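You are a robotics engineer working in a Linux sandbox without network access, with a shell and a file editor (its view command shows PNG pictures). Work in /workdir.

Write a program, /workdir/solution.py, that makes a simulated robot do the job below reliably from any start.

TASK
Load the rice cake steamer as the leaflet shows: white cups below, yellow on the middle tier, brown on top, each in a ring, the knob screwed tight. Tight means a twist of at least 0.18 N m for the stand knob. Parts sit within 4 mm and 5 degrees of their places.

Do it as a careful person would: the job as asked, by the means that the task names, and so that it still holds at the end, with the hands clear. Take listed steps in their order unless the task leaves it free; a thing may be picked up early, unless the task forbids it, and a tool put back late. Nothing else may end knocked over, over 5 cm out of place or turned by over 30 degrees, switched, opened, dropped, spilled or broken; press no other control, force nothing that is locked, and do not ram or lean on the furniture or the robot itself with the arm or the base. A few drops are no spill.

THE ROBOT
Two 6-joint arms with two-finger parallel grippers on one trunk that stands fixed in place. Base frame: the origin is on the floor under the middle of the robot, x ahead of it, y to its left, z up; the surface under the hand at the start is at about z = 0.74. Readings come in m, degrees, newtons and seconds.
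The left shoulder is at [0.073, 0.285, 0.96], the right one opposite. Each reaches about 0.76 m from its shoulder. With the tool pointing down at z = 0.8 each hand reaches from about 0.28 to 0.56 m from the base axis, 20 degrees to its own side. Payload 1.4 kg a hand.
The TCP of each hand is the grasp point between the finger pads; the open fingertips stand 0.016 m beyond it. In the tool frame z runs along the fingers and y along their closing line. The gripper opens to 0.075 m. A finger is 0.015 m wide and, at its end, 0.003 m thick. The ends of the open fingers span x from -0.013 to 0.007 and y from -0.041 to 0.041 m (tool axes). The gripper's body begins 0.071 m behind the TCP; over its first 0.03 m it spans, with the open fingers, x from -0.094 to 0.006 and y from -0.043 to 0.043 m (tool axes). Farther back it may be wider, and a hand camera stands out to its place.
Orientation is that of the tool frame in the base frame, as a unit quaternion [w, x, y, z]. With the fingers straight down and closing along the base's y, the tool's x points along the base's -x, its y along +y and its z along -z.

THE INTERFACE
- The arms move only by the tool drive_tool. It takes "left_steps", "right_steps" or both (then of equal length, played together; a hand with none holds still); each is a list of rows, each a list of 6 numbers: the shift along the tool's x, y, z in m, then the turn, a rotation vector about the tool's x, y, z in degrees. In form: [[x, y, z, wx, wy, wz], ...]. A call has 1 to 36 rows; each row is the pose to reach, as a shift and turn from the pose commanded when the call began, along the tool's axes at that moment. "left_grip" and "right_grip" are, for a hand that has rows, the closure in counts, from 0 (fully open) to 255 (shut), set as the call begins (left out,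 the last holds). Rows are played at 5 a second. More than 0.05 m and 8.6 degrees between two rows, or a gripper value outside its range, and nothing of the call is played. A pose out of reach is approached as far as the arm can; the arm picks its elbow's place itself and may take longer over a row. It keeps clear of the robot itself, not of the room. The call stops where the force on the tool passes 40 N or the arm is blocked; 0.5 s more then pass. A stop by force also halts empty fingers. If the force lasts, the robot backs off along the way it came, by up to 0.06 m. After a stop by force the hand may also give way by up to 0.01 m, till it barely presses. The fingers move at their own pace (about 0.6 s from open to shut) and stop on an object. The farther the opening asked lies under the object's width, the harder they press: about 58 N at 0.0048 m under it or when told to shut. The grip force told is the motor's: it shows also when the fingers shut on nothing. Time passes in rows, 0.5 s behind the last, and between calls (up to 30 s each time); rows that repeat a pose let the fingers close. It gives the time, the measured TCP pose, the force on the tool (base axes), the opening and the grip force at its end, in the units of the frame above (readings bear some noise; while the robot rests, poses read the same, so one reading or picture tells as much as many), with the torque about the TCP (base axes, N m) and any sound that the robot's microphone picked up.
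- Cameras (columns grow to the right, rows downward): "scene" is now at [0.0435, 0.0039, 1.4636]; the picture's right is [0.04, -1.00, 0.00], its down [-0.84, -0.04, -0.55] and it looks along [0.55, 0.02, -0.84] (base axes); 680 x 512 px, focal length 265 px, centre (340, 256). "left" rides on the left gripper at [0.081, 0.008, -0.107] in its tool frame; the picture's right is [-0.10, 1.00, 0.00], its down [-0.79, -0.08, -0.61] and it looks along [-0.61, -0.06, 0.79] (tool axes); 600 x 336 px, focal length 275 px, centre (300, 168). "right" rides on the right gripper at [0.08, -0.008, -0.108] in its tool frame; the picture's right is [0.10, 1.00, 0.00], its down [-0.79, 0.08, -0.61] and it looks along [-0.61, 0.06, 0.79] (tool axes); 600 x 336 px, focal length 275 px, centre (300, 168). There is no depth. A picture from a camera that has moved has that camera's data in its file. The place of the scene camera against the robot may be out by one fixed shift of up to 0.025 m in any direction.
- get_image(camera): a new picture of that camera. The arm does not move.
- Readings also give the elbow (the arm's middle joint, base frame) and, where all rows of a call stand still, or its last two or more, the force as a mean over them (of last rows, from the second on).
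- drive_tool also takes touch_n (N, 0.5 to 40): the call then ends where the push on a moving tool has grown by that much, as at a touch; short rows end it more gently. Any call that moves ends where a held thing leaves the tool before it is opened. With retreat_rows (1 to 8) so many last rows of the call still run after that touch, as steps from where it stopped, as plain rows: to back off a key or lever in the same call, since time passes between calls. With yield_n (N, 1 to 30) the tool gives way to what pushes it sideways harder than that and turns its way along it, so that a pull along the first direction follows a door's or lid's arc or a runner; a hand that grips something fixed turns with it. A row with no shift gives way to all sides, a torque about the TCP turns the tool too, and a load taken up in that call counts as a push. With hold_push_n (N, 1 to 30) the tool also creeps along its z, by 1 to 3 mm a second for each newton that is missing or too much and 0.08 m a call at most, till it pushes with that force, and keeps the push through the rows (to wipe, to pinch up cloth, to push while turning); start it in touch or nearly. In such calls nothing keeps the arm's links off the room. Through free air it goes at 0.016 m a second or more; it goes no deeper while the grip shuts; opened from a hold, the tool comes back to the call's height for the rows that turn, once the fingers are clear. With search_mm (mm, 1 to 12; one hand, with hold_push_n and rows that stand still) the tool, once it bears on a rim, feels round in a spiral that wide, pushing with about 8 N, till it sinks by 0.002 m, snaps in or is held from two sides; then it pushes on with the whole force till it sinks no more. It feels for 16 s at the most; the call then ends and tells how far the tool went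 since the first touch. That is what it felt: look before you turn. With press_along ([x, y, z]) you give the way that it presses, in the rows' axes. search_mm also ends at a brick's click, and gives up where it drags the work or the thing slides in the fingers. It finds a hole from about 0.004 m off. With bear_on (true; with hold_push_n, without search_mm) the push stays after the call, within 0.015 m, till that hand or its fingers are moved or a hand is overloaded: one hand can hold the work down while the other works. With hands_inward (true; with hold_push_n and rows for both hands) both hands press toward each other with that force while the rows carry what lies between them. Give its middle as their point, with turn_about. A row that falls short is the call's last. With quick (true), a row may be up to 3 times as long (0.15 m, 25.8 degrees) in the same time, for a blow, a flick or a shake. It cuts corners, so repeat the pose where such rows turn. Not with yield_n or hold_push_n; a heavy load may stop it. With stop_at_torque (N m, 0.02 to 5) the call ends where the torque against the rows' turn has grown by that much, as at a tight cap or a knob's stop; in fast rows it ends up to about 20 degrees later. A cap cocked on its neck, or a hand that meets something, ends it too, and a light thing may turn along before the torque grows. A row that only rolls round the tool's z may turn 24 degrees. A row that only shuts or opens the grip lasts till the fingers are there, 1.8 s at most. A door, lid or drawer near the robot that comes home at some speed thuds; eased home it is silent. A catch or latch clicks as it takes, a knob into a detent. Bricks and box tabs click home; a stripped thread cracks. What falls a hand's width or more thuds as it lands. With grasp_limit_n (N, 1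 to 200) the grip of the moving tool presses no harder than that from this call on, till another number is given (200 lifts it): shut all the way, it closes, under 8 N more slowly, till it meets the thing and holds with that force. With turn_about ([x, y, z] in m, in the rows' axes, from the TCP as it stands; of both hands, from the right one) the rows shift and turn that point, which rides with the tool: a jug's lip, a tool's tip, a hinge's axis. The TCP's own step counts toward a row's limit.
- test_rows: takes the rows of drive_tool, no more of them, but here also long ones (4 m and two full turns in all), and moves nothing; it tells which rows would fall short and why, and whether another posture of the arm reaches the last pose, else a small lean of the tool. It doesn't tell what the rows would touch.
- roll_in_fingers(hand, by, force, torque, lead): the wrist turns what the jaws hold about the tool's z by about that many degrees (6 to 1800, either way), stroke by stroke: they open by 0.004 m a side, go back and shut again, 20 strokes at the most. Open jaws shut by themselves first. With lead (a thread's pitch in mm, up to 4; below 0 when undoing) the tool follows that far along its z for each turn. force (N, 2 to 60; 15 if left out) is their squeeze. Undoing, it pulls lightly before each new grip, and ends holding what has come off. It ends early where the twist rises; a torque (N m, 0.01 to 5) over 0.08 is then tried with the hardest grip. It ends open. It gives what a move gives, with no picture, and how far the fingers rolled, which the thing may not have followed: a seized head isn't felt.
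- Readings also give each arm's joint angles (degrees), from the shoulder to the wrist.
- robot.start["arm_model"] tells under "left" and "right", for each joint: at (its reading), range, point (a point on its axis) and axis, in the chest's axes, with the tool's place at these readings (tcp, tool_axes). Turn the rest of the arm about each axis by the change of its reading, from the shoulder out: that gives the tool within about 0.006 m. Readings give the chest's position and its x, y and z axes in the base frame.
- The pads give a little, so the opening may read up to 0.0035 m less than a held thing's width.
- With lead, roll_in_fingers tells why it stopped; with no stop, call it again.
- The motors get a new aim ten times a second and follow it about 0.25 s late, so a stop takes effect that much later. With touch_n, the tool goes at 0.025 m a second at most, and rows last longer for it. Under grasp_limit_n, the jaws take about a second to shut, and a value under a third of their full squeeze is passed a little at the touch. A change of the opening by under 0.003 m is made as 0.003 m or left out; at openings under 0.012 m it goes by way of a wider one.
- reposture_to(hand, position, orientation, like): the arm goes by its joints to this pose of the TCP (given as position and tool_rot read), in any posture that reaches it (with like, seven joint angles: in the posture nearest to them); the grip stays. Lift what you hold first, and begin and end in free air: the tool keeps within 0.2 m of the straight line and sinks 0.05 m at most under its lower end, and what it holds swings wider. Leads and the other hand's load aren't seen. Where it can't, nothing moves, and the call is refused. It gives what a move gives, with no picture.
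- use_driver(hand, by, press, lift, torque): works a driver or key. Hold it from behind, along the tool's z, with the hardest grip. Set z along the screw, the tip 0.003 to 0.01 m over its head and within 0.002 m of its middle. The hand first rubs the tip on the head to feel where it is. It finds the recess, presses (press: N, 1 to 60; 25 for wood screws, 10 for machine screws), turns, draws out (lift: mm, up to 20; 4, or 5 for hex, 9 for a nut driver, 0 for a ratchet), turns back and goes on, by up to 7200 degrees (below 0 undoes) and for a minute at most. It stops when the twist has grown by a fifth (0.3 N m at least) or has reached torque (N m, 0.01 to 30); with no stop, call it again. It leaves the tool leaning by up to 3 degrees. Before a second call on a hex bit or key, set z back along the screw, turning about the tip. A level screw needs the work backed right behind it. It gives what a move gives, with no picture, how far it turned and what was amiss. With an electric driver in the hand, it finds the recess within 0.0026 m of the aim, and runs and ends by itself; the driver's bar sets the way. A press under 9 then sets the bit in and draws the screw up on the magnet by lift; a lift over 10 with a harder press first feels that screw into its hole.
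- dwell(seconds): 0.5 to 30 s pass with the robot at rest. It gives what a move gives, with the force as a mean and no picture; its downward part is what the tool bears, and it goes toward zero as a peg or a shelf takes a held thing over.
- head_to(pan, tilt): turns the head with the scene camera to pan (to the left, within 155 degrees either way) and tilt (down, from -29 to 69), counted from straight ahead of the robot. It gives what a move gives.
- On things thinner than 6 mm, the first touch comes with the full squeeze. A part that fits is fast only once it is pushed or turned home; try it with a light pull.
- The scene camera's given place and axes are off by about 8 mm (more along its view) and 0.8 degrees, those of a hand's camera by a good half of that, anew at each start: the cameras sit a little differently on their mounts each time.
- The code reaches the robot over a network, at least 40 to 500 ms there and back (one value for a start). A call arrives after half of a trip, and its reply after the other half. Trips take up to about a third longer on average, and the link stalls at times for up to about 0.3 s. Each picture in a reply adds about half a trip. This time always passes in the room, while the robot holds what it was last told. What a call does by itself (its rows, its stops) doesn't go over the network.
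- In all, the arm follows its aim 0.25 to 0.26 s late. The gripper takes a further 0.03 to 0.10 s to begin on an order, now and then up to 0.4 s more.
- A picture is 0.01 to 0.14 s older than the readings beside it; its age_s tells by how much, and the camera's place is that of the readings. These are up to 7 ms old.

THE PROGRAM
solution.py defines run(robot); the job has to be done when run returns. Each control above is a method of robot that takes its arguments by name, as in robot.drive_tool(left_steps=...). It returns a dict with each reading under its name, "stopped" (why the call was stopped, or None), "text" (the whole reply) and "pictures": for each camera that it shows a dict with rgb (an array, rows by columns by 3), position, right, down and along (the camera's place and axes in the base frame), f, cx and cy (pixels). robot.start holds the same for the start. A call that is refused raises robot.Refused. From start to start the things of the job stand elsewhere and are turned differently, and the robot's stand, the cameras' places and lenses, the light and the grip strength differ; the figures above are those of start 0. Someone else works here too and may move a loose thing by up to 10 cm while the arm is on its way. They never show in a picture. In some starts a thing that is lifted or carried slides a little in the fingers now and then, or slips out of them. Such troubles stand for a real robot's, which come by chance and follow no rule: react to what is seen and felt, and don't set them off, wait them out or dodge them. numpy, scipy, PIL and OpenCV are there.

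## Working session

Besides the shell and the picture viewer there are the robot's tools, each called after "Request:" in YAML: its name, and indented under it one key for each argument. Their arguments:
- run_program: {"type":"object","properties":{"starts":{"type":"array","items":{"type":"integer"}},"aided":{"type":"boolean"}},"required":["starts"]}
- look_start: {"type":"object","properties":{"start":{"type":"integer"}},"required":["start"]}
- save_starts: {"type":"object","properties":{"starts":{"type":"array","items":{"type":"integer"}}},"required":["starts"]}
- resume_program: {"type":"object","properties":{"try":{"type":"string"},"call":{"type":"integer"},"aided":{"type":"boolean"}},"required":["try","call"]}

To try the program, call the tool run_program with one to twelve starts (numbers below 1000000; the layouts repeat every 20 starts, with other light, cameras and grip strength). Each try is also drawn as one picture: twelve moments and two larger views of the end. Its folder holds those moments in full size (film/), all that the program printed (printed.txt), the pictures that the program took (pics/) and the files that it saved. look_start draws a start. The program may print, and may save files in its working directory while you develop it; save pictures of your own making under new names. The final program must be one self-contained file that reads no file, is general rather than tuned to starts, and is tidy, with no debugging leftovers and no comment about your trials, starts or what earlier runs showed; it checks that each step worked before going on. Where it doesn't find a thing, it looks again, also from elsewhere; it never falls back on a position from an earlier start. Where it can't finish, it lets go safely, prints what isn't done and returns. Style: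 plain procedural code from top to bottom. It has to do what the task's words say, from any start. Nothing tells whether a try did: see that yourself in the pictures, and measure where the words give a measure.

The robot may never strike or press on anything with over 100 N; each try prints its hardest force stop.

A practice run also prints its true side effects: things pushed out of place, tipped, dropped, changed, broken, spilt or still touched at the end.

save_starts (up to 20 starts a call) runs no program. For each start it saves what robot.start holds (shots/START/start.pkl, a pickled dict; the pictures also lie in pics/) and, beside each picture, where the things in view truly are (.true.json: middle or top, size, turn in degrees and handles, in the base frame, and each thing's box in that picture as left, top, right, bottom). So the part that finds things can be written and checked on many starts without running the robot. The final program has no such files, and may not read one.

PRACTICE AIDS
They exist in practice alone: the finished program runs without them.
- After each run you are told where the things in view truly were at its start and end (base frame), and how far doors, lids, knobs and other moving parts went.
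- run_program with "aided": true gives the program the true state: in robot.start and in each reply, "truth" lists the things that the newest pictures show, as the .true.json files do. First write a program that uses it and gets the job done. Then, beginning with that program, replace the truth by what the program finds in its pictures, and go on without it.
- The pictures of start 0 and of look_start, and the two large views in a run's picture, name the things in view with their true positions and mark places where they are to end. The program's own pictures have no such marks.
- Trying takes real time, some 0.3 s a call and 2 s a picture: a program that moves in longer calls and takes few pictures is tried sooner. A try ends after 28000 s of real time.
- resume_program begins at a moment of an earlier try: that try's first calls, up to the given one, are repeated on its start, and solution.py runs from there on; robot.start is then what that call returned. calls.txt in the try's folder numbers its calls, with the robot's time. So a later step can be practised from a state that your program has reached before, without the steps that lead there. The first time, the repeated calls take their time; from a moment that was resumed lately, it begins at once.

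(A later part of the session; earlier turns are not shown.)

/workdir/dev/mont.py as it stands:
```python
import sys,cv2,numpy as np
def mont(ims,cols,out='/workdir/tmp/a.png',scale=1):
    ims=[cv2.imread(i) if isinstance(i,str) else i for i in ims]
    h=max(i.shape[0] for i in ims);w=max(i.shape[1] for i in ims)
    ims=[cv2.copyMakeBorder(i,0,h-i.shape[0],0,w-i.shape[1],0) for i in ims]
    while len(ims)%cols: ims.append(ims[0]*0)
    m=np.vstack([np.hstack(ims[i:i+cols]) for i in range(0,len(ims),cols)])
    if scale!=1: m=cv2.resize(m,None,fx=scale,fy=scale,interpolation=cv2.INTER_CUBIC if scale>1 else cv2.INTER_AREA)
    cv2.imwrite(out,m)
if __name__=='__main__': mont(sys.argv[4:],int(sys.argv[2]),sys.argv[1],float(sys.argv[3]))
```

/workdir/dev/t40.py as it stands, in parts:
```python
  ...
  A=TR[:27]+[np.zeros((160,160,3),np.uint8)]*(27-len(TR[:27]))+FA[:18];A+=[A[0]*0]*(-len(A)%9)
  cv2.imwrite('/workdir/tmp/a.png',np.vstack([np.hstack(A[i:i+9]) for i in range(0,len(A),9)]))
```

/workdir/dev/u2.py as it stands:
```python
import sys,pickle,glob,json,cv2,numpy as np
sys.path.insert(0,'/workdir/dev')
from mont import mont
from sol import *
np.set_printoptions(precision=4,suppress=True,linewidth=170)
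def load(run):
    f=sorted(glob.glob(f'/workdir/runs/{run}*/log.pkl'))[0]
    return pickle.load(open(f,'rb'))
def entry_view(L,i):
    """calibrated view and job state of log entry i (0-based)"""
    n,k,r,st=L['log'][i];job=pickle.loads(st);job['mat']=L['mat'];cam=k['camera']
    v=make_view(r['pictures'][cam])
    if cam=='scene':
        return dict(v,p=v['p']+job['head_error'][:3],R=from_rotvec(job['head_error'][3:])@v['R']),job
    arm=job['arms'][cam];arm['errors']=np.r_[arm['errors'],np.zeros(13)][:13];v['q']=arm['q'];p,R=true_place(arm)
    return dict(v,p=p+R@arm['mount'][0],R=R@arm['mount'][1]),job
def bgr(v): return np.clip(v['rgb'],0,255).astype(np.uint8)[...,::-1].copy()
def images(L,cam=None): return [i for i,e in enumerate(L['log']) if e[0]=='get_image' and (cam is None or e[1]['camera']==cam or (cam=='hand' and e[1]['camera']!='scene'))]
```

Request:
run_program:
  starts: [60,61,62,63,64,65,66,67]
  aided: true

```text
start 60: the program ran to its end; ended at 722 s after 319 calls; force stops 0; side effects: cups white1 on the floor; picture: runs/033_start60/film.png
truly, at the start (base frame, m): steamer stand middle [0.515, -0.004, 0.829], turned -89.0 degrees; white batter cup middle [0.414, -0.317, 0.764], turned -163.0 degrees; white batter cup middle [0.489, -0.157, 0.764], turned 21.0 degrees; white batter cup middle [0.594, -0.228, 0.764], turned 91.0 degrees; white batter cup middle [0.596, -0.308, 0.764], turned 91.0 degrees; steamer tier middle [0.566, 0.197, 0.771], turned -69.0 degrees; yellow batter cup middle [0.598, -0.416, 0.764], turned -60.0 degrees; yellow batter cup middle [0.514, -0.413, 0.764], turned 53.0 degrees; yellow batter cup middle [0.517, -0.233, 0.764], turned 30.0 degrees; yellow batter cup middle [0.501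, -0.31, 0.764], turned 91.0 degrees; steamer tier middle [0.419, 0.411, 0.771], turned -5.0 degrees; brown batter cup middle [0.365, -0.408, 0.764], turned 99.0 degrees; brown batter cup middle [0.37, 0.029, 0.764], turned 85.0 degrees; brown batter cup middle [0.593, -0.148, 0.764], turned 91.0 degrees; brown batter cup middle [0.37, -0.235, 0.764], turned -164.0 degrees; stand knob middle [0.351, -0.075, 0.762], turned 66.0 degrees
truly, at the end (base frame, m): steamer stand middle [0.515, -0.004, 0.829], turned -89.0 degrees; white batter cup middle [0.477, 0.031, 0.785], turned -49.0 degrees; white batter cup middle [0.363, 0.031, 0.014], turned 91.0 degrees; white batter cup middle [0.479, -0.041, 0.785], turned 123.0 degrees; white batter cup middle [0.551, -0.041, 0.785], turned 112.0 degrees; steamer tier middle [0.566, 0.197, 0.771], turned -69.0 degrees; yellow batter cup middle [0.598, -0.416, 0.764], turned -60.0 degrees; yellow batter cup middle [0.514, -0.413, 0.764], turned 53.0 degrees; yellow batter cup middle [0.517, -0.233, 0.764], turned 30.0 degrees; yellow batter cup middle [0.501, -0.31, 0.764], turned 91.0 degrees; steamer tier middle [0.419, 0.411, 0.771], turned -5.0 degrees; brown batter cup middle [0.365, -0.408, 0.764], turned 99.0 degrees; brown batter cup middle [0.37, 0.029, 0.764], turned 85.0 degrees; brown batter cup middle [0.593, -0.148, 0.764], turned 91.0 degrees; brown batter cup middle [0.37, -0.235, 0.764], turned -164.0 degrees; stand knob middle [0.351, -0.075, 0.762], turned 66.0 degrees
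cal True
drop 54 []
drop 107 [('[0.376, -0.307, 0.771]', 79)]
filled False

start 61: the program ran to its end; ended at 600 s after 237 calls; force stops 0; side effects: none; picture: runs/033_start61/film.png
truly, at the start (base frame, m): steamer stand middle [0.534, 0.192, 0.829], turned -2.0 degrees; white batter cup middle [0.34, -0.09, 0.764], turned 8.0 degrees; white batter cup middle [0.365, 0.047, 0.764], turned 32.0 degrees; white batter cup middle [0.604, -0.035, 0.764], turned 171.0 degrees; white batter cup middle [0.642, -0.143, 0.764], turned 18.0 degrees; steamer tier middle [0.559, 0.404, 0.771], turned -69.0 degrees; yellow batter cup middle [0.427, -0.208, 0.764], turned -5.0 degrees; yellow batter cup middle [0.496, -0.183, 0.764], turned 91.0 degrees; yellow batter cup middle [0.509, -0.032, 0.764], turned 171.0 degrees; yellow batter cup middle [0.495, -0.103, 0.764], turned 91.0 degrees; steamer tier middle [0.406, 0.536, 0.771], turned -49.0 degrees; brown batter cup middle [0.342, -0.184, 0.764], turned 18.0 degrees; brown batter cup middle [0.363, 0.167, 0.764], turned 152.0 degrees; brown batter cup middle [0.561, 0.059, 0.764], turned -44.0 degrees; brown batter cup middle [0.398, -0.025, 0.764], turned 91.0 degrees; stand knob middle [0.375, 0.311, 0.762], turned 157.0 degrees
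truly, at the end (base frame, m): steamer stand middle [0.534, 0.192, 0.829], turned -2.0 degrees; white batter cup middle [0.574, 0.228, 0.785], turned 116.0 degrees; white batter cup middle [0.571, 0.156, 0.785], turned -160.0 degrees; white batter cup middle [0.498, 0.231, 0.785], turned -121.0 degrees; steamer tier middle [0.559, 0.404, 0.771], turned -69.0 degrees; yellow batter cup middle [0.427, -0.208, 0.764], turned -5.0 degrees; yellow batter cup middle [0.496, -0.183, 0.764], turned 91.0 degrees; yellow batter cup middle [0.509, -0.032, 0.764], turned 171.0 degrees; yellow batter cup middle [0.495, -0.103, 0.764], turned 91.0 degrees; steamer tier middle [0.406, 0.536, 0.771], turned -49.0 degrees; brown batter cup middle [0.342, -0.184, 0.764], turned 18.0 degrees; brown batter cup middle [0.363, 0.167, 0.764], turned 152.0 degrees; brown batter cup middle [0.561, 0.059, 0.764], turned -44.0 degrees; brown batter cup middle [0.398, -0.025, 0.764], turned 91.0 degrees; stand knob middle [0.375, 0.311, 0.762], turned 157.0 degrees
cal True
drop 56 []
drop 139 []
filled False

start 62: the program ran to its end; ended at 387 s after 177 calls; force stops 0; side effects: none; picture: runs/033_start62/film.png
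truly, at the start (base frame, m): steamer stand middle [0.365, 0.053, 0.829], turned -90.0 degrees; white batter cup middle [0.232, -0.249, 0.764], turned -62.0 degrees; white batter cup middle [0.224, 0.08, 0.764], turned -98.0 degrees; white batter cup middle [0.44, -0.172, 0.764], turned 90.0 degrees; white batter cup middle [0.446, -0.275, 0.764], turned -169.0 degrees; steamer tier middle [0.42, 0.253, 0.771], turned -70.0 degrees; yellow batter cup middle [0.472, -0.363, 0.764], turned -91.0 degrees; yellow batter cup middle [0.345, -0.332, 0.764], turned 90.0 degrees; yellow batter cup middle [0.344, -0.404, 0.754], turned 22.0 degrees; yellow batter cup middle [0.348, -0.228, 0.764], turned 132.0 degrees; steamer tier middle [0.27, 0.388, 0.771], turned -50.0 degrees; brown batter cup middle [0.213, -0.367, 0.764], turned -13.0 degrees; brown batter cup middle [0.316, -0.118, 0.764], turned 178.0 degrees; brown batter cup middle [0.47, -0.093, 0.764], turned 175.0 degrees; brown batter cup middle [0.21, -0.167, 0.764], turned -144.0 degrees; stand knob middle [0.236, 0.182, 0.762], turned -102.0 degrees
truly, at the end (base frame, m): steamer stand middle [0.365, 0.053, 0.829], turned -90.0 degrees; white batter cup middle [0.4, 0.016, 0.785], turned -103.0 degrees; white batter cup middle [0.327, 0.016, 0.785], turned -151.0 degrees; white batter cup middle [0.327, 0.089, 0.785], turned 164.0 degrees; white batter cup middle [0.403, 0.09, 0.785], turned -79.0 degrees; steamer tier middle [0.42, 0.253, 0.771], turned -70.0 degrees; yellow batter cup middle [0.472, -0.363, 0.764], turned -91.0 degrees; yellow batter cup middle [0.345, -0.332, 0.764], turned 90.0 degrees; yellow batter cup middle [0.344, -0.404, 0.754], turned 22.0 degrees; yellow batter cup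 middle [0.348, -0.228, 0.764], turned 132.0 degrees; steamer tier middle [0.27, 0.388, 0.771], turned -50.0 degrees; brown batter cup middle [0.213, -0.367, 0.764], turned -13.0 degrees; brown batter cup middle [0.316, -0.118, 0.764], turned 178.0 degrees; brown batter cup middle [0.47, -0.093, 0.764], turned 175.0 degrees; brown batter cup middle [0.21, -0.167, 0.764], turned -144.0 degrees; stand knob middle [0.236, 0.182, 0.762], turned -102.0 degrees
cal True
drop 54 []
drop 90 []
filled True

start 63: the program ran to its end; ended at 518 s after 247 calls; force stops 0; side effects: none; picture: runs/033_start63/film.png
truly, at the start (base frame, m): steamer stand middle [0.515, 0.053, 0.829], turned -90.0 degrees; white batter cup middle [0.4, -0.252, 0.764], turned 90.0 degrees; white batter cup middle [0.374, -0.036, 0.764], turned -165.0 degrees; white batter cup middle [0.59, -0.172, 0.764], turned 90.0 degrees; white batter cup middle [0.59, -0.252, 0.764], turned 90.0 degrees; steamer tier middle [0.57, 0.253, 0.771], turned -70.0 degrees; yellow batter cup middle [0.565, -0.342, 0.764], turned -155.0 degrees; yellow batter cup middle [0.49, -0.316, 0.764], turned -174.0 degrees; yellow batter cup middle [0.495, -0.172, 0.764], turned 90.0 degrees; yellow batter cup middle [0.482, -0.246, 0.764], turned -65.0 degrees; steamer tier middle [0.432, 0.486, 0.771], turned 22.0 degrees; brown batter cup middle [0.405, -0.36, 0.764], turned 78.0 degrees; brown batter cup middle [0.495, -0.092, 0.764], turned 90.0 degrees; brown batter cup middle [0.588, -0.08, 0.764], turned -99.0 degrees; brown batter cup middle [0.385, -0.177, 0.764], turned -26.0 degrees; stand knob middle [0.335, 0.23, 0.762], turned -168.0 degrees
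truly, at the end (base frame, m): steamer stand middle [0.514, 0.054, 0.829], turned -90.0 degrees; white batter cup middle [0.476, 0.091, 0.785], turned -60.0 degrees; white batter cup middle [0.552, 0.016, 0.785], turned -44.0 degrees; white batter cup middle [0.477, 0.017, 0.785], turned 114.0 degrees; white batter cup middle [0.55, 0.09, 0.785], turned -115.0 degrees; steamer tier middle [0.57, 0.253, 0.771], turned -70.0 degrees; yellow batter cup middle [0.565, -0.342, 0.764], turned -155.0 degrees; yellow batter cup middle [0.49, -0.316, 0.764], turned -174.0 degrees; yellow batter cup middle [0.495, -0.172, 0.764], turned 90.0 degrees; yellow batter cup middle [0.482, -0.246, 0.764], turned -65.0 degrees; brown batter cup middle [0.405, -0.36, 0.764], turned 78.0 degrees; brown batter cup middle [0.495, -0.092, 0.764], turned 90.0 degrees; brown batter cup middle [0.588, -0.08, 0.764], turned -99.0 degrees; brown batter cup middle [0.385, -0.177, 0.764], turned -26.0 degrees; stand knob middle [0.335, 0.23, 0.762], turned -168.0 degrees; blue prep board middle [0.495, 0.053, 0.745], turned -90.0 degrees
cal True
drop 56 [('[0.346, -0.07, 0.771]', 79)]
drop 127 []
filled True

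start 64: the program ran to its end; ended at 430 s after 207 calls; force stops 0; side effects: none; picture: runs/033_start64/film.png
truly, at the start (base frame, m): steamer stand middle [0.369, 0.057, 0.829], turned -89.0 degrees; white batter cup middle [0.254, -0.238, 0.764], turned -167.0 degrees; white batter cup middle [0.216, -0.126, 0.764], turned -122.0 degrees; white batter cup middle [0.447, -0.167, 0.764], turned 91.0 degrees; white batter cup middle [0.479, -0.252, 0.764], turned 161.0 degrees; steamer tier middle [0.421, 0.257, 0.771], turned -69.0 degrees; yellow batter cup middle [0.493, -0.331, 0.764], turned 165.0 degrees; yellow batter cup middle [0.355, -0.329, 0.764], turned 91.0 degrees; yellow batter cup middle [0.352, -0.169, 0.764], turned 91.0 degrees; yellow batter cup middle [0.353, -0.249, 0.764], turned 91.0 degrees; steamer tier middle [0.269, 0.39, 0.771], turned -49.0 degrees; brown batter cup middle [0.202, -0.358, 0.764], turned -75.0 degrees; brown batter cup middle [0.214, -0.015, 0.764], turned -129.0 degrees; brown batter cup middle [0.486, -0.079, 0.764], turned -134.0 degrees; brown batter cup middle [0.366, -0.416, 0.754], turned 44.0 degrees; stand knob middle [0.277, 0.172, 0.762], turned 102.0 degrees
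truly, at the end (base frame, m): steamer stand middle [0.369, 0.057, 0.829], turned -89.0 degrees; white batter cup middle [0.404, 0.095, 0.785], turned 135.0 degrees; white batter cup middle [0.332, 0.021, 0.785], turned 119.0 degrees; white batter cup middle [0.405, 0.021, 0.785], turned 46.0 degrees; white batter cup middle [0.331, 0.093, 0.785], turned -111.0 degrees; steamer tier middle [0.421, 0.257, 0.771], turned -69.0 degrees; yellow batter cup middle [0.493, -0.331, 0.764], turned 165.0 degrees; yellow batter cup middle [0.355, -0.329, 0.764], turned 91.0 degrees; yellow batter cup middle [0.352, -0.169, 0.764], turned 91.0 degrees; yellow batter cup middle [0.353, -0.249, 0.764], turned 91.0 degrees; steamer tier middle [0.269, 0.39, 0.771], turned -49.0 degrees; brown batter cup middle [0.202, -0.358, 0.764], turned -75.0 degrees; brown batter cup middle [0.214, -0.015, 0.764], turned -129.0 degrees; brown batter cup middle [0.474, -0.049, 0.764], turned -132.0 degrees; brown batter cup middle [0.366, -0.416, 0.754], turned 44.0 degrees; stand knob middle [0.277, 0.172, 0.762], turned 102.0 degrees
cal True
drop 52 []
drop 87 [('[0.455, -0.132, 0.771]', 79)]
filled True

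start 65: the program ran to its end; ended at 936 s after 402 calls; force stops 0; side effects: none; picture: runs/033_start65/film.png
truly, at the start (base frame, m): steamer stand middle [0.451, 0.15, 0.829], turned -91.0 degrees; white batter cup middle [0.333, -0.154, 0.764], turned 89.0 degrees; white batter cup middle [0.404, 0.013, 0.764], turned -102.0 degrees; white batter cup middle [0.523, -0.076, 0.764], turned 89.0 degrees; white batter cup middle [0.509, -0.151, 0.764], turned 149.0 degrees; steamer tier middle [0.508, 0.349, 0.771], turned -71.0 degrees; yellow batter cup middle [0.491, -0.253, 0.764], turned -10.0 degrees; yellow batter cup middle [0.57, -0.265, 0.764], turned -154.0 degrees; yellow batter cup middle [0.428, -0.075, 0.764], turned 89.0 degrees; yellow batter cup middle [0.428, -0.155, 0.764], turned 89.0 degrees; steamer tier middle [0.359, 0.486, 0.771], turned -51.0 degrees; brown batter cup middle [0.364, -0.223, 0.764], turned 90.0 degrees; brown batter cup middle [0.295, 0.106, 0.764], turned -83.0 degrees; brown batter cup middle [0.611, -0.145, 0.76], turned -144.0 degrees; brown batter cup middle [0.299, -0.067, 0.764], turned -127.0 degrees; stand knob middle [0.292, 0.226, 0.762], turned 94.0 degrees
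truly, at the end (base frame, m): steamer stand middle [0.451, 0.15, 0.829], turned -91.0 degrees; white batter cup middle [0.488, 0.185, 0.785], turned -145.0 degrees; white batter cup middle [0.413, 0.186, 0.785], turned 26.0 degrees; white batter cup middle [0.487, 0.114, 0.785], turned 114.0 degrees; white batter cup middle [0.413, 0.112, 0.785], turned 180.0 degrees; steamer tier middle [0.508, 0.349, 0.771], turned -71.0 degrees; yellow batter cup middle [0.492, -0.253, 0.764], turned -10.0 degrees; yellow batter cup middle [0.57, -0.265, 0.764], turned -154.0 degrees; yellow batter cup middle [0.428, -0.075, 0.764], turned 89.0 degrees; yellow batter cup middle [0.428, -0.155, 0.764], turned 89.0 degrees; steamer tier middle [0.359, 0.486, 0.771], turned -51.0 degrees; brown batter cup middle [0.381, -0.215, 0.764], turned 89.0 degrees; brown batter cup middle [0.295, 0.106, 0.764], turned -83.0 degrees; brown batter cup middle [0.611, -0.145, 0.76], turned -145.0 degrees; brown batter cup middle [0.299, -0.067, 0.764], turned -127.0 degrees; stand knob middle [0.292, 0.226, 0.762], turned 94.0 degrees
cal True
drop 79 [('[0.611, -0.145, 0.76]', 23)]
drop 125 [('[0.317, -0.184, 0.771]', 79), ('[0.611, -0.145, 0.76]', 23)]
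filled True

start 66: the program ran to its end; ended at 544 s after 266 calls; force stops 0; side effects: none; picture: runs/033_start66/film.png
truly, at the start (base frame, m): steamer stand middle [0.558, 0.196, 0.829], turned -89.0 degrees; white batter cup middle [0.365, -0.102, 0.764], turned -8.0 degrees; white batter cup middle [0.342, 0.149, 0.764], turned 39.0 degrees; white batter cup middle [0.576, -0.017, 0.764], turned 90.0 degrees; white batter cup middle [0.576, -0.097, 0.764], turned 90.0 degrees; steamer tier middle [0.555, 0.408, 0.771], turned -70.0 degrees; yellow batter cup middle [0.629, -0.19, 0.764], turned -142.0 degrees; yellow batter cup middle [0.463, -0.201, 0.764], turned 177.0 degrees; yellow batter cup middle [0.454, -0.271, 0.754], turned 82.0 degrees; yellow batter cup middle [0.501, -0.132, 0.764], turned 178.0 degrees; steamer tier middle [0.405, 0.542, 0.771], turned -50.0 degrees; brown batter cup middle [0.353, -0.169, 0.764], turned -11.0 degrees; brown batter cup middle [0.43, 0.057, 0.764], turned -156.0 degrees; brown batter cup middle [0.636, 0.047, 0.764], turned 100.0 degrees; brown batter cup middle [0.39, -0.034, 0.764], turned -168.0 degrees; stand knob middle [0.336, 0.216, 0.762], turned 36.0 degrees
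truly, at the end (base frame, m): steamer stand middle [0.554, 0.193, 0.829], turned -88.0 degrees; white batter cup middle [0.593, 0.159, 0.785], turned 48.0 degrees; white batter cup middle [0.588, 0.231, 0.785], turned -13.0 degrees; white batter cup middle [0.515, 0.228, 0.785], turned 83.0 degrees; white batter cup middle [0.518, 0.154, 0.785], turned 100.0 degrees; steamer tier middle [0.555, 0.408, 0.771], turned -70.0 degrees; yellow batter cup middle [0.629, -0.19, 0.764], turned -142.0 degrees; yellow batter cup middle [0.463, -0.201, 0.764], turned 177.0 degrees; yellow batter cup middle [0.454, -0.271, 0.754], turned 82.0 degrees; yellow batter cup middle [0.501, -0.132, 0.764], turned 178.0 degrees; steamer tier middle [0.405, 0.542, 0.771], turned -50.0 degrees; brown batter cup middle [0.347, -0.17, 0.764], turned -10.0 degrees; brown batter cup middle [0.43, 0.057, 0.764], turned -156.0 degrees; brown batter cup middle [0.636, 0.047, 0.764], turned 100.0 degrees; brown batter cup middle [0.39, -0.034, 0.764], turned -168.0 degrees; stand knob middle [0.336, 0.216, 0.762], turned 36.0 degrees
cal True
drop 56 [('[0.355, -0.131, 0.771]', 79)]
drop 119 [('[0.333, 0.175, 0.771]', 79)]
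filled True

start 67: the program ran to its end; ended at 378 s after 188 calls; force stops 0; side effects: none; picture: runs/033_start67/film.png
truly, at the start (base frame, m): steamer stand middle [0.418, 0.158, 0.829], turned -90.0 degrees; white batter cup middle [0.302, -0.147, 0.764], turned 90.0 degrees; white batter cup middle [0.256, 0.081, 0.764], turned -1.0 degrees; white batter cup middle [0.492, -0.068, 0.764], turned 90.0 degrees; white batter cup middle [0.492, -0.148, 0.764], turned 90.0 degrees; steamer tier middle [0.474, 0.357, 0.771], turned -70.0 degrees; yellow batter cup middle [0.474, -0.236, 0.764], turned -161.0 degrees; yellow batter cup middle [0.397, -0.227, 0.764], turned 90.0 degrees; yellow batter cup middle [0.397, -0.067, 0.764], turned 90.0 degrees; yellow batter cup middle [0.397, -0.147, 0.764], turned 90.0 degrees; steamer tier middle [0.324, 0.493, 0.771], turned -50.0 degrees; brown batter cup middle [0.276, -0.219, 0.764], turned -139.0 degrees; brown batter cup middle [0.255, 0.162, 0.764], turned 141.0 degrees; brown batter cup middle [0.492, 0.012, 0.764], turned 90.0 degrees; brown batter cup middle [0.283, -0.075, 0.764], turned -5.0 degrees; stand knob middle [0.256, 0.332, 0.762], turned -179.0 degrees
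truly, at the end (base frame, m): steamer stand middle [0.418, 0.158, 0.829], turned -90.0 degrees; white batter cup middle [0.379, 0.121, 0.785], turned 99.0 degrees; white batter cup middle [0.379, 0.194, 0.785], turned 142.0 degrees; white batter cup middle [0.455, 0.122, 0.785], turned 84.0 degrees; white batter cup middle [0.454, 0.195, 0.785], turned 153.0 degrees; steamer tier middle [0.474, 0.357, 0.771], turned -70.0 degrees; yellow batter cup middle [0.474, -0.236, 0.764], turned -161.0 degrees; yellow batter cup middle [0.397, -0.227, 0.764], turned 90.0 degrees; yellow batter cup middle [0.397, -0.067, 0.764], turned 90.0 degrees; yellow batter cup middle [0.397, -0.147, 0.764], turned 90.0 degrees; steamer tier middle [0.324, 0.493, 0.771], turned -50.0 degrees; brown batter cup middle [0.276, -0.219, 0.764], turned -139.0 degrees; brown batter cup middle [0.255, 0.162, 0.764], turned 141.0 degrees; brown batter cup middle [0.492, 0.012, 0.764], turned 90.0 degrees; brown batter cup middle [0.283, -0.075, 0.764], turned -5.0 degrees; stand knob middle [0.256, 0.332, 0.762], turned -179.0 degrees
cal True
drop 54 []
drop 94 []
filled True
```

```bash
cd /workdir; grep -v "trim\|sink\|see_top True\|travel" runs/033_start60/debug.txt | sed -n 18,75p | cut -c1-170; echo ======; grep -v "trim\|sink\|see_top True" runs/033_start61/debug.txt | tail -50 | cut -c1-170
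```

```text
  [69] see_again held True 0.57 [ 0.4 -1.3 -0. ] lean 0.8
  [70] straight True off [-3.4 -2.2 -8.3] room 11.5 (0.0s)
  [71] straight True off [-2.1 -1.7 -9.8] room 11.5 (0.0s)
  [75] see_again held True 0.55 [-0.1  0.  -0.2] lean 0.7
  [82] straight True off [ 0.2 -0.4 -6.2] room 8.6 (0.0s)
  [85] check_ring None 0.66 [-0.8 -0.7 -3.4] lean 0.3 (0.1s)
  [89] check_ring True 0.64 [-0.4 -0.2 -2.4] lean 2.0 (0.1s)
  [89] plan_move right white [ 0.43  -0.346  0.778] take [-60. -25.] leave [143. -25.] ring 1 (0.4s)
  [93] notice fresh (0.9s)
  [93] see_again  False 0.04 [-0.5 -2.8  0.4] lean 1.0
  [93] take FAILED (2.3s)
  [95] notice fresh (3.4s)
  [95] survey True n=14 missing [] (3.5s)
  [95] plan_move right white [ 0.414 -0.294  0.777] take [-36. -25.] leave [143. -25.] ring 1 (0.4s)
  [98] see_again  True 0.63 [ 0.1 -0.1 -0.3] lean 0.5
  [101] see_again  True 0.63 [-0.4  0.9  1.2] lean 0.2
drop 107 [('[0.376, -0.307, 0.771]', 79)]
  [107] take FAILED (1.2s)
  [109] notice fresh (4.3s)
  [115] find_fallen 0.52 [ 0.375 -0.308  0.769] dir -156 lean 78 (1.2s)
  [115] survey True n=14 missing [] (11.7s)
  [115] any_grip left [ 0.363 -0.314  0.772] lean 78 -> [ 27. -26.  13.] -0.71 (0.0s)
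  [115] any_grip right [ 0.363 -0.314  0.772] lean 78 -> [24. 33. -0.] 0.39 (0.0s)
  [118] see_again  True 0.64 [0.2 0.3 1.3] lean 75.4
  [121] see_again  False 0.10 [ 0.  0. -0.] lean 75.4
  [122] take FAILED (2.0s)
  [124] notice fresh (4.3s)
  [127] find_fallen 0.50 [ 0.376 -0.307  0.768] dir -157 lean 79 (1.3s)
  [127] survey True n=14 missing [] (7.7s)
  [127] any_grip left [ 0.363 -0.313  0.771] lean 79 -> [ 27. -26.  12.] -0.72 (0.0s)
  [127] any_grip right [ 0.363 -0.313  0.771] lean 79 -> [24. 34. -1.] 0.19 (0.0s)
  [130] see_again  True 0.63 [-0.3 -0.4  2.5] lean 75.1
  [133] see_again  False 0.10 [ 0.  0. -0.] lean 75.0
  [134] take FAILED (2.3s)
  [136] notice fresh (4.1s)
  [139] find_fallen 0.49 [ 0.375 -0.307  0.77 ] dir -157 lean 78 (1.4s)
  [139] survey True n=14 missing [] (8.1s)
  [139] any_grip left [ 0.362 -0.312  0.773] lean 78 -> [ 26. -27.  12.] -0.72 (0.0s)
  [139] any_grip right [ 0.362 -0.312  0.773] lean 78 -> [19.  7. 11.] 0.15 (0.0s)
  [142] see_again  True 0.55 [ 1.4 -0.5 -1.3] lean 77.9
  [145] see_again  True 0.61 [0.4 0.3 1.2] lean 75.3
  [155] see_again held True 0.66 [-0.1  0.3 -0.4] lean 75.0
  [160] set_down [ 0.384 -0.312  0.75 ] [-40. -30.  -0.] lean 37
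  [162] notice fresh (4.2s)
  [162] survey True n=14 missing [] (4.3s)
  [162] plan_move right white [ 0.379 -0.313  0.777] take [-47. -25.] leave [143. -25.] ring 1 (0.4s)
  [165] see_again  True 0.65 [ 0.  -0.  -0.2] lean 0.3
  [169] see_again  True 0.60 [0.  0.4 1. ] lean 0.9
  [176] see_again held True 0.64 [ 0.1 -0.2  0.4] lean 2.2
  [182] straight True off [-1.  -2.2 -7.5] room 7.0 (0.0s)
  [185] check_ring None 0.59 [-0.6 -0.7  0.7] lean 3.8 (0.1s)
  [190] check_ring True 0.66 [-0.5 -1.1 -1.7] lean 1.2 (0.1s)
  [190] plan_move right white [ 0.591 -0.228  0.778] take [ 8. 35.] leave [39. 35.] ring 2 (0.3s)
  [194] see_again  True 0.63 [ 0.4  0.1 -0.3] lean 1.2
  [199] see_again  True 0.56 [ 0.5 -1.4 -0.5] lean 0.9
  [202] straight True off [-2.4 -1.  -8.8] room 55.7 (0.0s)
  [205] see_again held True 0.41 [-0.4 -0.1  0.9] lean 1.2
  [215] straight True off [ 0.  -1.2 -6.2] room 66.6 (0.0s)
======
  [158] set_down [0.408 0.048 0.75 ] [45. 30.  0.] lean 1
  [158] any_grip left [0.177 0.046 0.763] lean 85 -> [  2. -10.  13.] -0.08 (0.0s)
  [158] any_grip right [0.177 0.046 0.763] lean 85 -> [  2. -10.  13.] -0.08 (0.0s)
  [158] plan_move left white [0.404 0.046 0.778] take [-51.  20.] leave [-46.  20.] ring 3 (0.3s)
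  [163] see_again  False 0.06 [-1.7 -0.3  0.1] lean 1.2
  [163] take FAILED (2.7s)
  [166] notice fresh (4.9s)
  [166] survey True n=14 missing [] (5.1s)
  [166] any_grip left [0.177 0.046 0.763] lean 85 -> [  2. -10.  13.] -0.08 (0.0s)
  [166] any_grip right [0.177 0.046 0.763] lean 85 -> [  2. -10.  13.] -0.08 (0.0s)
  [166] plan_move left white [0.356 0.104 0.778] take [-56.  20.] leave [-46.  20.] ring 3 (0.3s)
  [170] see_again  True 0.51 [ 0.  -0.1 -0.1] lean 0.9
  [173] see_again  True 0.50 [-0.2 -0.5 -1.3] lean 0.5
  [179] see_again held True 0.41 [ 0.1 -0.9 -1. ] lean 1.4
  [180] straight True off [ 3.5 -0.9 12.6] room 17.8 (0.0s)
  [186] straight True off [ -2.    1.3 -17.8] room 5.8 (0.0s)
  [188] check_ring True 0.39 [-0.5  2.7 -0.4] lean 2.2 (0.1s)
  [188] any_grip left [0.177 0.046 0.763] lean 85 -> [  2. -10.  13.] -0.08 (0.0s)
  [188] any_grip right [0.177 0.046 0.763] lean 85 -> [  2. -10.  13.] -0.08 (0.0s)
  [188] plan_move right white [ 0.636 -0.142  0.778] take [-15.  35.] leave [45. 35.] ring None (0.3s)
  [193] see_again  True 0.62 [ 0.2 -0.  -0.1] lean 1.3
  [200] see_again  True 0.62 [ 0.3 -1.5 -0.4] lean 1.1
  [204] straight True off [ -0.4  -1.5 -11.9] room 19.3 (0.0s)
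  [209] straight True off [-0.4 -0.4 -6.3] room 69.7 (0.0s)
  [209] set_down [0.408 0.048 0.75 ] [45. 35.  0.] lean 1
  [209] any_grip left [0.177 0.046 0.763] lean 85 -> [  2. -10.  13.] -0.08 (0.0s)
  [209] any_grip right [0.177 0.046 0.763] lean 85 -> [  2. -10.  13.] -0.08 (0.0s)
  [209] plan_move left white [0.406 0.047 0.778] take [-74.   5.] leave [89.  5.] ring 1 (0.2s)
  [214] see_again  True 0.61 [ 0. -0. -0.] lean 2.4
  [217] see_again  True 0.55 [-0.2 -1.2 -1. ] lean 1.9
  [220] straight True off [-1.7  2.2 -7.9] room 26.3 (0.0s)
  [224] see_again held True 0.50 [-0.4  0.3  1.1] lean 3.4
  [225] straight True off [-1.5 -1.  -6.5] room 20.1 (0.0s)
  [231] straight True off [-2.9  0.6 -7.8] room 19.5 (0.0s)
  [234] check_ring True 0.60 [ 0.2  2.7 -4.2] lean 1.8 (0.1s)
  [234] any_grip left [0.177 0.046 0.763] lean 85 -> [  2. -10.  13.] -0.08 (0.0s)
  [234] any_grip right [0.177 0.046 0.763] lean 85 -> [  2. -10.  13.] -0.08 (0.0s)
  [234] plan_move None (0.0s)
  [236] notice fresh (3.9s)
  [236] survey True n=12 missing [] (4.1s)
  [236] any_grip left [0.177 0.046 0.763] lean 85 -> [  2. -10.  13.] -0.08 (0.0s)
  [236] any_grip right [0.177 0.046 0.763] lean 85 -> [  2. -10.  13.] -0.08 (0.0s)
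  [236] plan_move None (0.0s)
  [237] notice fresh (4.5s)
  [237] survey True n=12 missing [] (4.6s)
  [237] any_grip left [0.177 0.046 0.763] lean 85 -> [  2. -10.  13.] -0.08 (0.0s)
  [237] any_grip right [0.177 0.046 0.763] lean 85 -> [  2. -10.  13.] -0.08 (0.0s)
  [237] plan_move None (0.0s)
  [237] fill_rings False (86.9s)
filled False
```

```bash
cd /workdir; cat dev/tr.py; grep -v "trim\|sink\|see_top True" runs/033_start61/debug.txt | sed -n 3,32p | cut -c1-190; echo; grep -v "see_top True" runs/033_start60/debug.txt | awk -F'[][]' '$2>222 && $2<275' | cut -c1-190
```

```text
# tr.py run from to : per call, what moved
from u2 import *
L=load(sys.argv[1]);last={}
for i,(n,k,r,st) in enumerate(L['log']):
    T={(t['name'],tuple(t['centre']),t.get('tilt',0)) for t in r.get('truth',[])}
    new=[t for t in T if t not in last and not any(t[0]==u[0] and np.linalg.norm(np.subtract(t[1],u[1]))<0.0018 and abs(t[2]-u[2])<2 for u in last)]
    last=dict.fromkeys([u for u in last if not any(u[0]==t[0] and np.linalg.norm(np.subtract(t[1],u[1]))<0.02 for t in new)]+new)
    if int(sys.argv[2])<=i+1<=int(sys.argv[3]) and n!='dwell' and (new or len(sys.argv)>4):
        h='left' if 'left_steps' in k or k.get('hand')=='left' else 'right'
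        print(i+1,n[:5],h[0],len(k.get(h+'_steps',[])),r.get('time_s'),r.get(h+'_position'),r.get(h+'_opening'),r.get(h+'_finger_force'),[(t[0].replace(' batter cup',''),t[1],t[2]) for t in new],[l for l in r['text'].split('\n') if 'heard' in l or 'stopped' in l][:1])
cal True
 STEP fill_rings t=83 call 40
  [41] notice fresh (5.0s)
  [41] survey True n=15 missing [] (5.0s)
  [41] plan_move left white [ 0.339 -0.089  0.778] take [-54.  20.] leave [45. 20.] ring 0 (0.5s)
  [45] see_again  True 0.51 [ 0.3 -0.5 -0.6] lean 0.7
  [49] see_again  True 0.59 [ 0.   0.3 -0.3] lean 0.7
  [55] drive_tool None ['heard: thud']
drop 56 []
  [56] take FAILED (1.6s)
  [59] notice fresh (3.8s)
  [88] find_fallen 0.43 [0.232 0.136 0.763] dir 91 lean 88 (1.1s)
  [88] survey True n=15 missing [] (31.5s)
  [88] any_grip left [0.232 0.15  0.763] lean 88 -> [ 93. -13.   5.] 0.08 (0.0s)
  [88] any_grip right [0.232 0.15  0.763] lean 88 -> [91.  2.  5.] 0.11 (0.0s)
  [94] see_again  False 0.21 [21.2 12.9  0.6] lean 88.8
  [94] take FAILED (3.0s)
  [97] notice fresh (4.2s)
  [104] find_fallen 0.42 [0.191 0.046 0.762] dir -179 lean 85 (1.5s)
  [104] survey True n=15 missing [] (10.8s)
  [104] any_grip left [0.177 0.046 0.763] lean 85 -> [  2. -10.  13.] -0.08 (0.0s)
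  [104] any_grip right [0.177 0.046 0.763] lean 85 -> [  2. -10.  13.] -0.08 (0.0s)
  [104] plan_move left white [0.362 0.048 0.777] take [-40.  20.] leave [45. 20.] ring 0 (0.3s)
  [107] see_again  True 0.59 [ 0.3 -0.3 -0.4] lean 0.2
  [110] see_again  True 0.51 [ 0.7  0.7 -1. ] lean 0.3
  [118] see_again held True 0.41 [-0.4 -0.5  0.6] lean 0.6
  [123] straight True off [ -2.   -0.2 -15.8] room 4.6 (0.0s)
  [125] check_ring True 0.52 [ 0.9 -0.3 -0. ] lean 0.6 (0.1s)
  [125] any_grip left [0.177 0.046 0.763] lean 85 -> [  2. -10.  13.] -0.08 (0.0s)
  [125] any_grip right [0.177 0.046 0.763] lean 85 -> [  2. -10.  13.] -0.08 (0.0s)

  [223] see_again  True 0.57 [-0.9  2.1  1.6] lean 0.4
  [223] trim True n=0 from [0.7 0.1] z 0.0 to [0.7 0.1]
  [226] straight True off [-1.8 -1.3 -6.7] room 29.1 (0.0s)
  [229] sink n=1 off [-0.6  0.4 -0.8]
  [231] set_down [ 0.384 -0.144  0.75 ] [26.  5.  0.] lean 1
  [231] plan_move left white [ 0.381 -0.145  0.778] take [-167.  -30.] leave [ 84. -30.] ring 0 (0.2s)
  [237] see_again  True 0.61 [-0.  -0.   0.1] lean 0.9
  [240] see_again  True 0.79 [ 0.2 -0.3 -0.3] lean 3.5
  [240] trim True n=0 from [1.3 0. ] z 0.0 to [1.3 0. ]
  [243] straight True off [ 0.5  3.  -8. ] room 15.4 (0.0s)
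  [244] drive_tool stopped in row 15 (left hand): the held thing left the tool; the commanded pose is now the measured one ['heard: thud, thud', 'stopped in row 15 (left hand): the held thin
  [244] travel FAILED [  0.5527   0.0298   0.841   83.9585 -30.       0.    ] (5.3s)
  [244] put_in_ring FAILED (5.3s)
  [248] notice fresh (4.1s)
```

View /workdir/runs/033_start60/film.png

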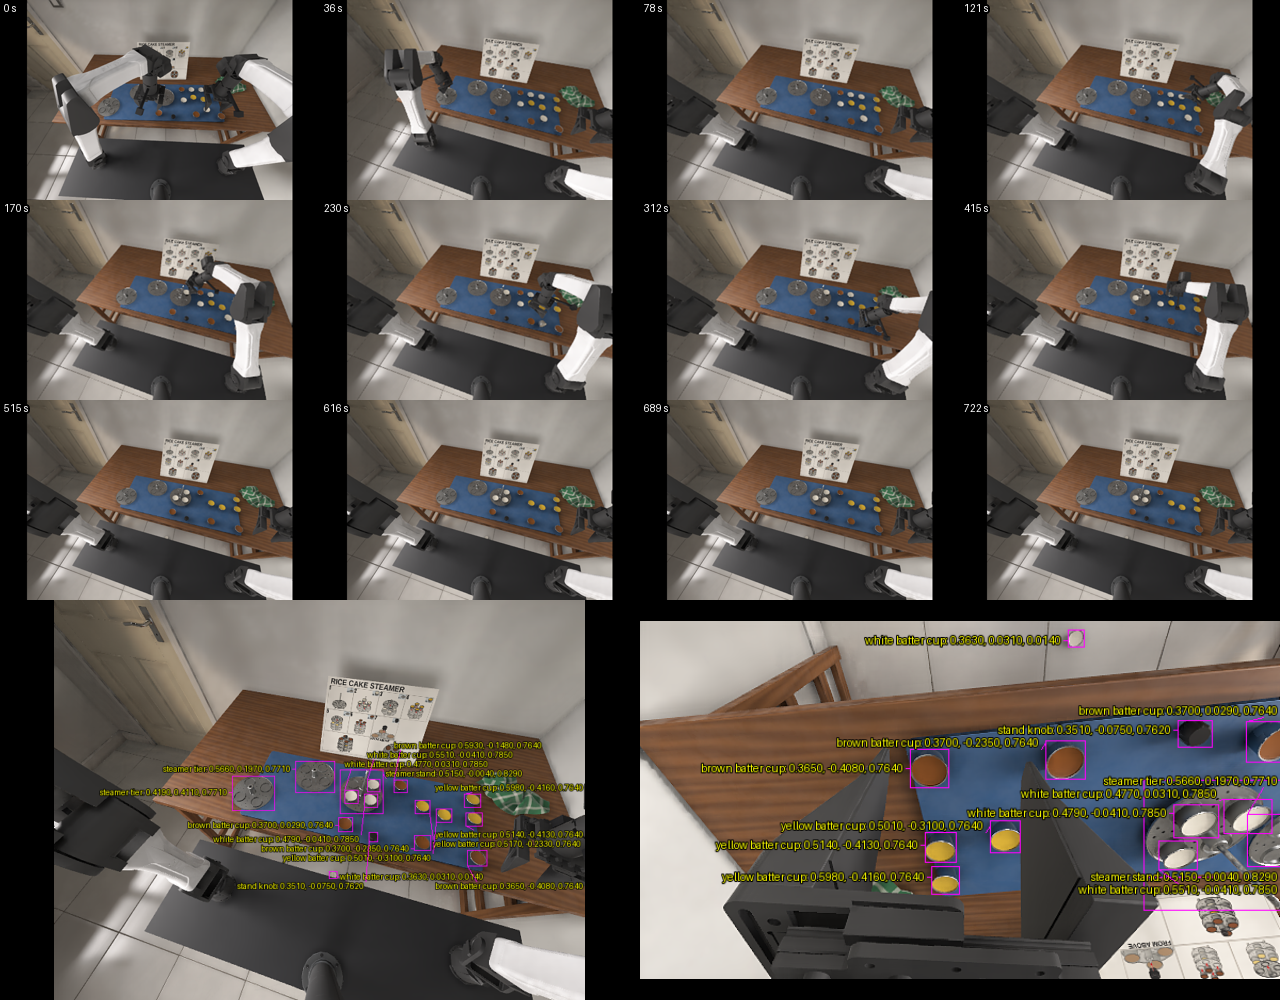

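```bash
cd /workdir/dev; python3 tr.py 033_start60 241 246 all; python3 tr.py 033_start61 50 70; cat > t42.py <<'E'
from u2 import *
L=load('033_start61');ims=[]
for i in images(L):
    if 44<i<106:
        v,job=entry_view(L,i);im=cv2.resize(bgr(v),(480,270));cv2.putText(im,str(i+1),(5,20),0,0.7,(0,0,255),2);ims.append(im)
ims=ims[:12];ims+=[ims[0]*0]*(-len(ims)%3)
cv2.imwrite('/workdir/tmp/a.png',np.vstack([np.hstack(ims[i:i+3]) for i in range(0,len(ims),3)]))
E
python3 t42.py
```

```text
241 drive l 1 493.7 [0.3707, -0.1563, 0.7933] 0.068 0.1 [] []
242 drive l 2 495.6 [0.3708, -0.1563, 0.7934] 0.046 27.0 [] []
243 drive l 8 497.8 [0.3723, -0.1531, 0.8312] 0.046 27.2 [('white', (0.38, -0.143, 0.8), 1)] []
244 drive l 21 506.9 [0.3035, 0.031, 0.823] 0.0241 0.1 [('white', (0.465, -0.012, 0.028), 67)] ['heard: thud, thud']
245 repos l 0 507.9 [0.3029, 0.0311, 0.8223] 0.0 7.3 [('white', (0.363, 0.031, 0.014), 0)] []
246 drive l 15 511.6 [0.2943, 0.449, 0.9225] 0.0 7.8 [] []
53 drive l 8 117.7 [0.3438, -0.0684, 0.8161] 0.046 29.4 [('white', (0.341, -0.087, 0.804), 1)] []
54 drive l 11 120.8 [0.3465, -0.0709, 0.848] 0.046 29.0 [('white', (0.347, -0.085, 0.837), 32)] []
55 drive l 4 122.6 [0.3467, -0.0706, 0.8491] 0.0699 0.0 [('white', (0.128, -0.123, 0.065), 21)] ['heard: thud']
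56 drive l 2 126.1 [0.3477, -0.0713, 0.8506] 0.0 22.0 [('white', (0.136, -0.122, 0.06), 0)] []
```

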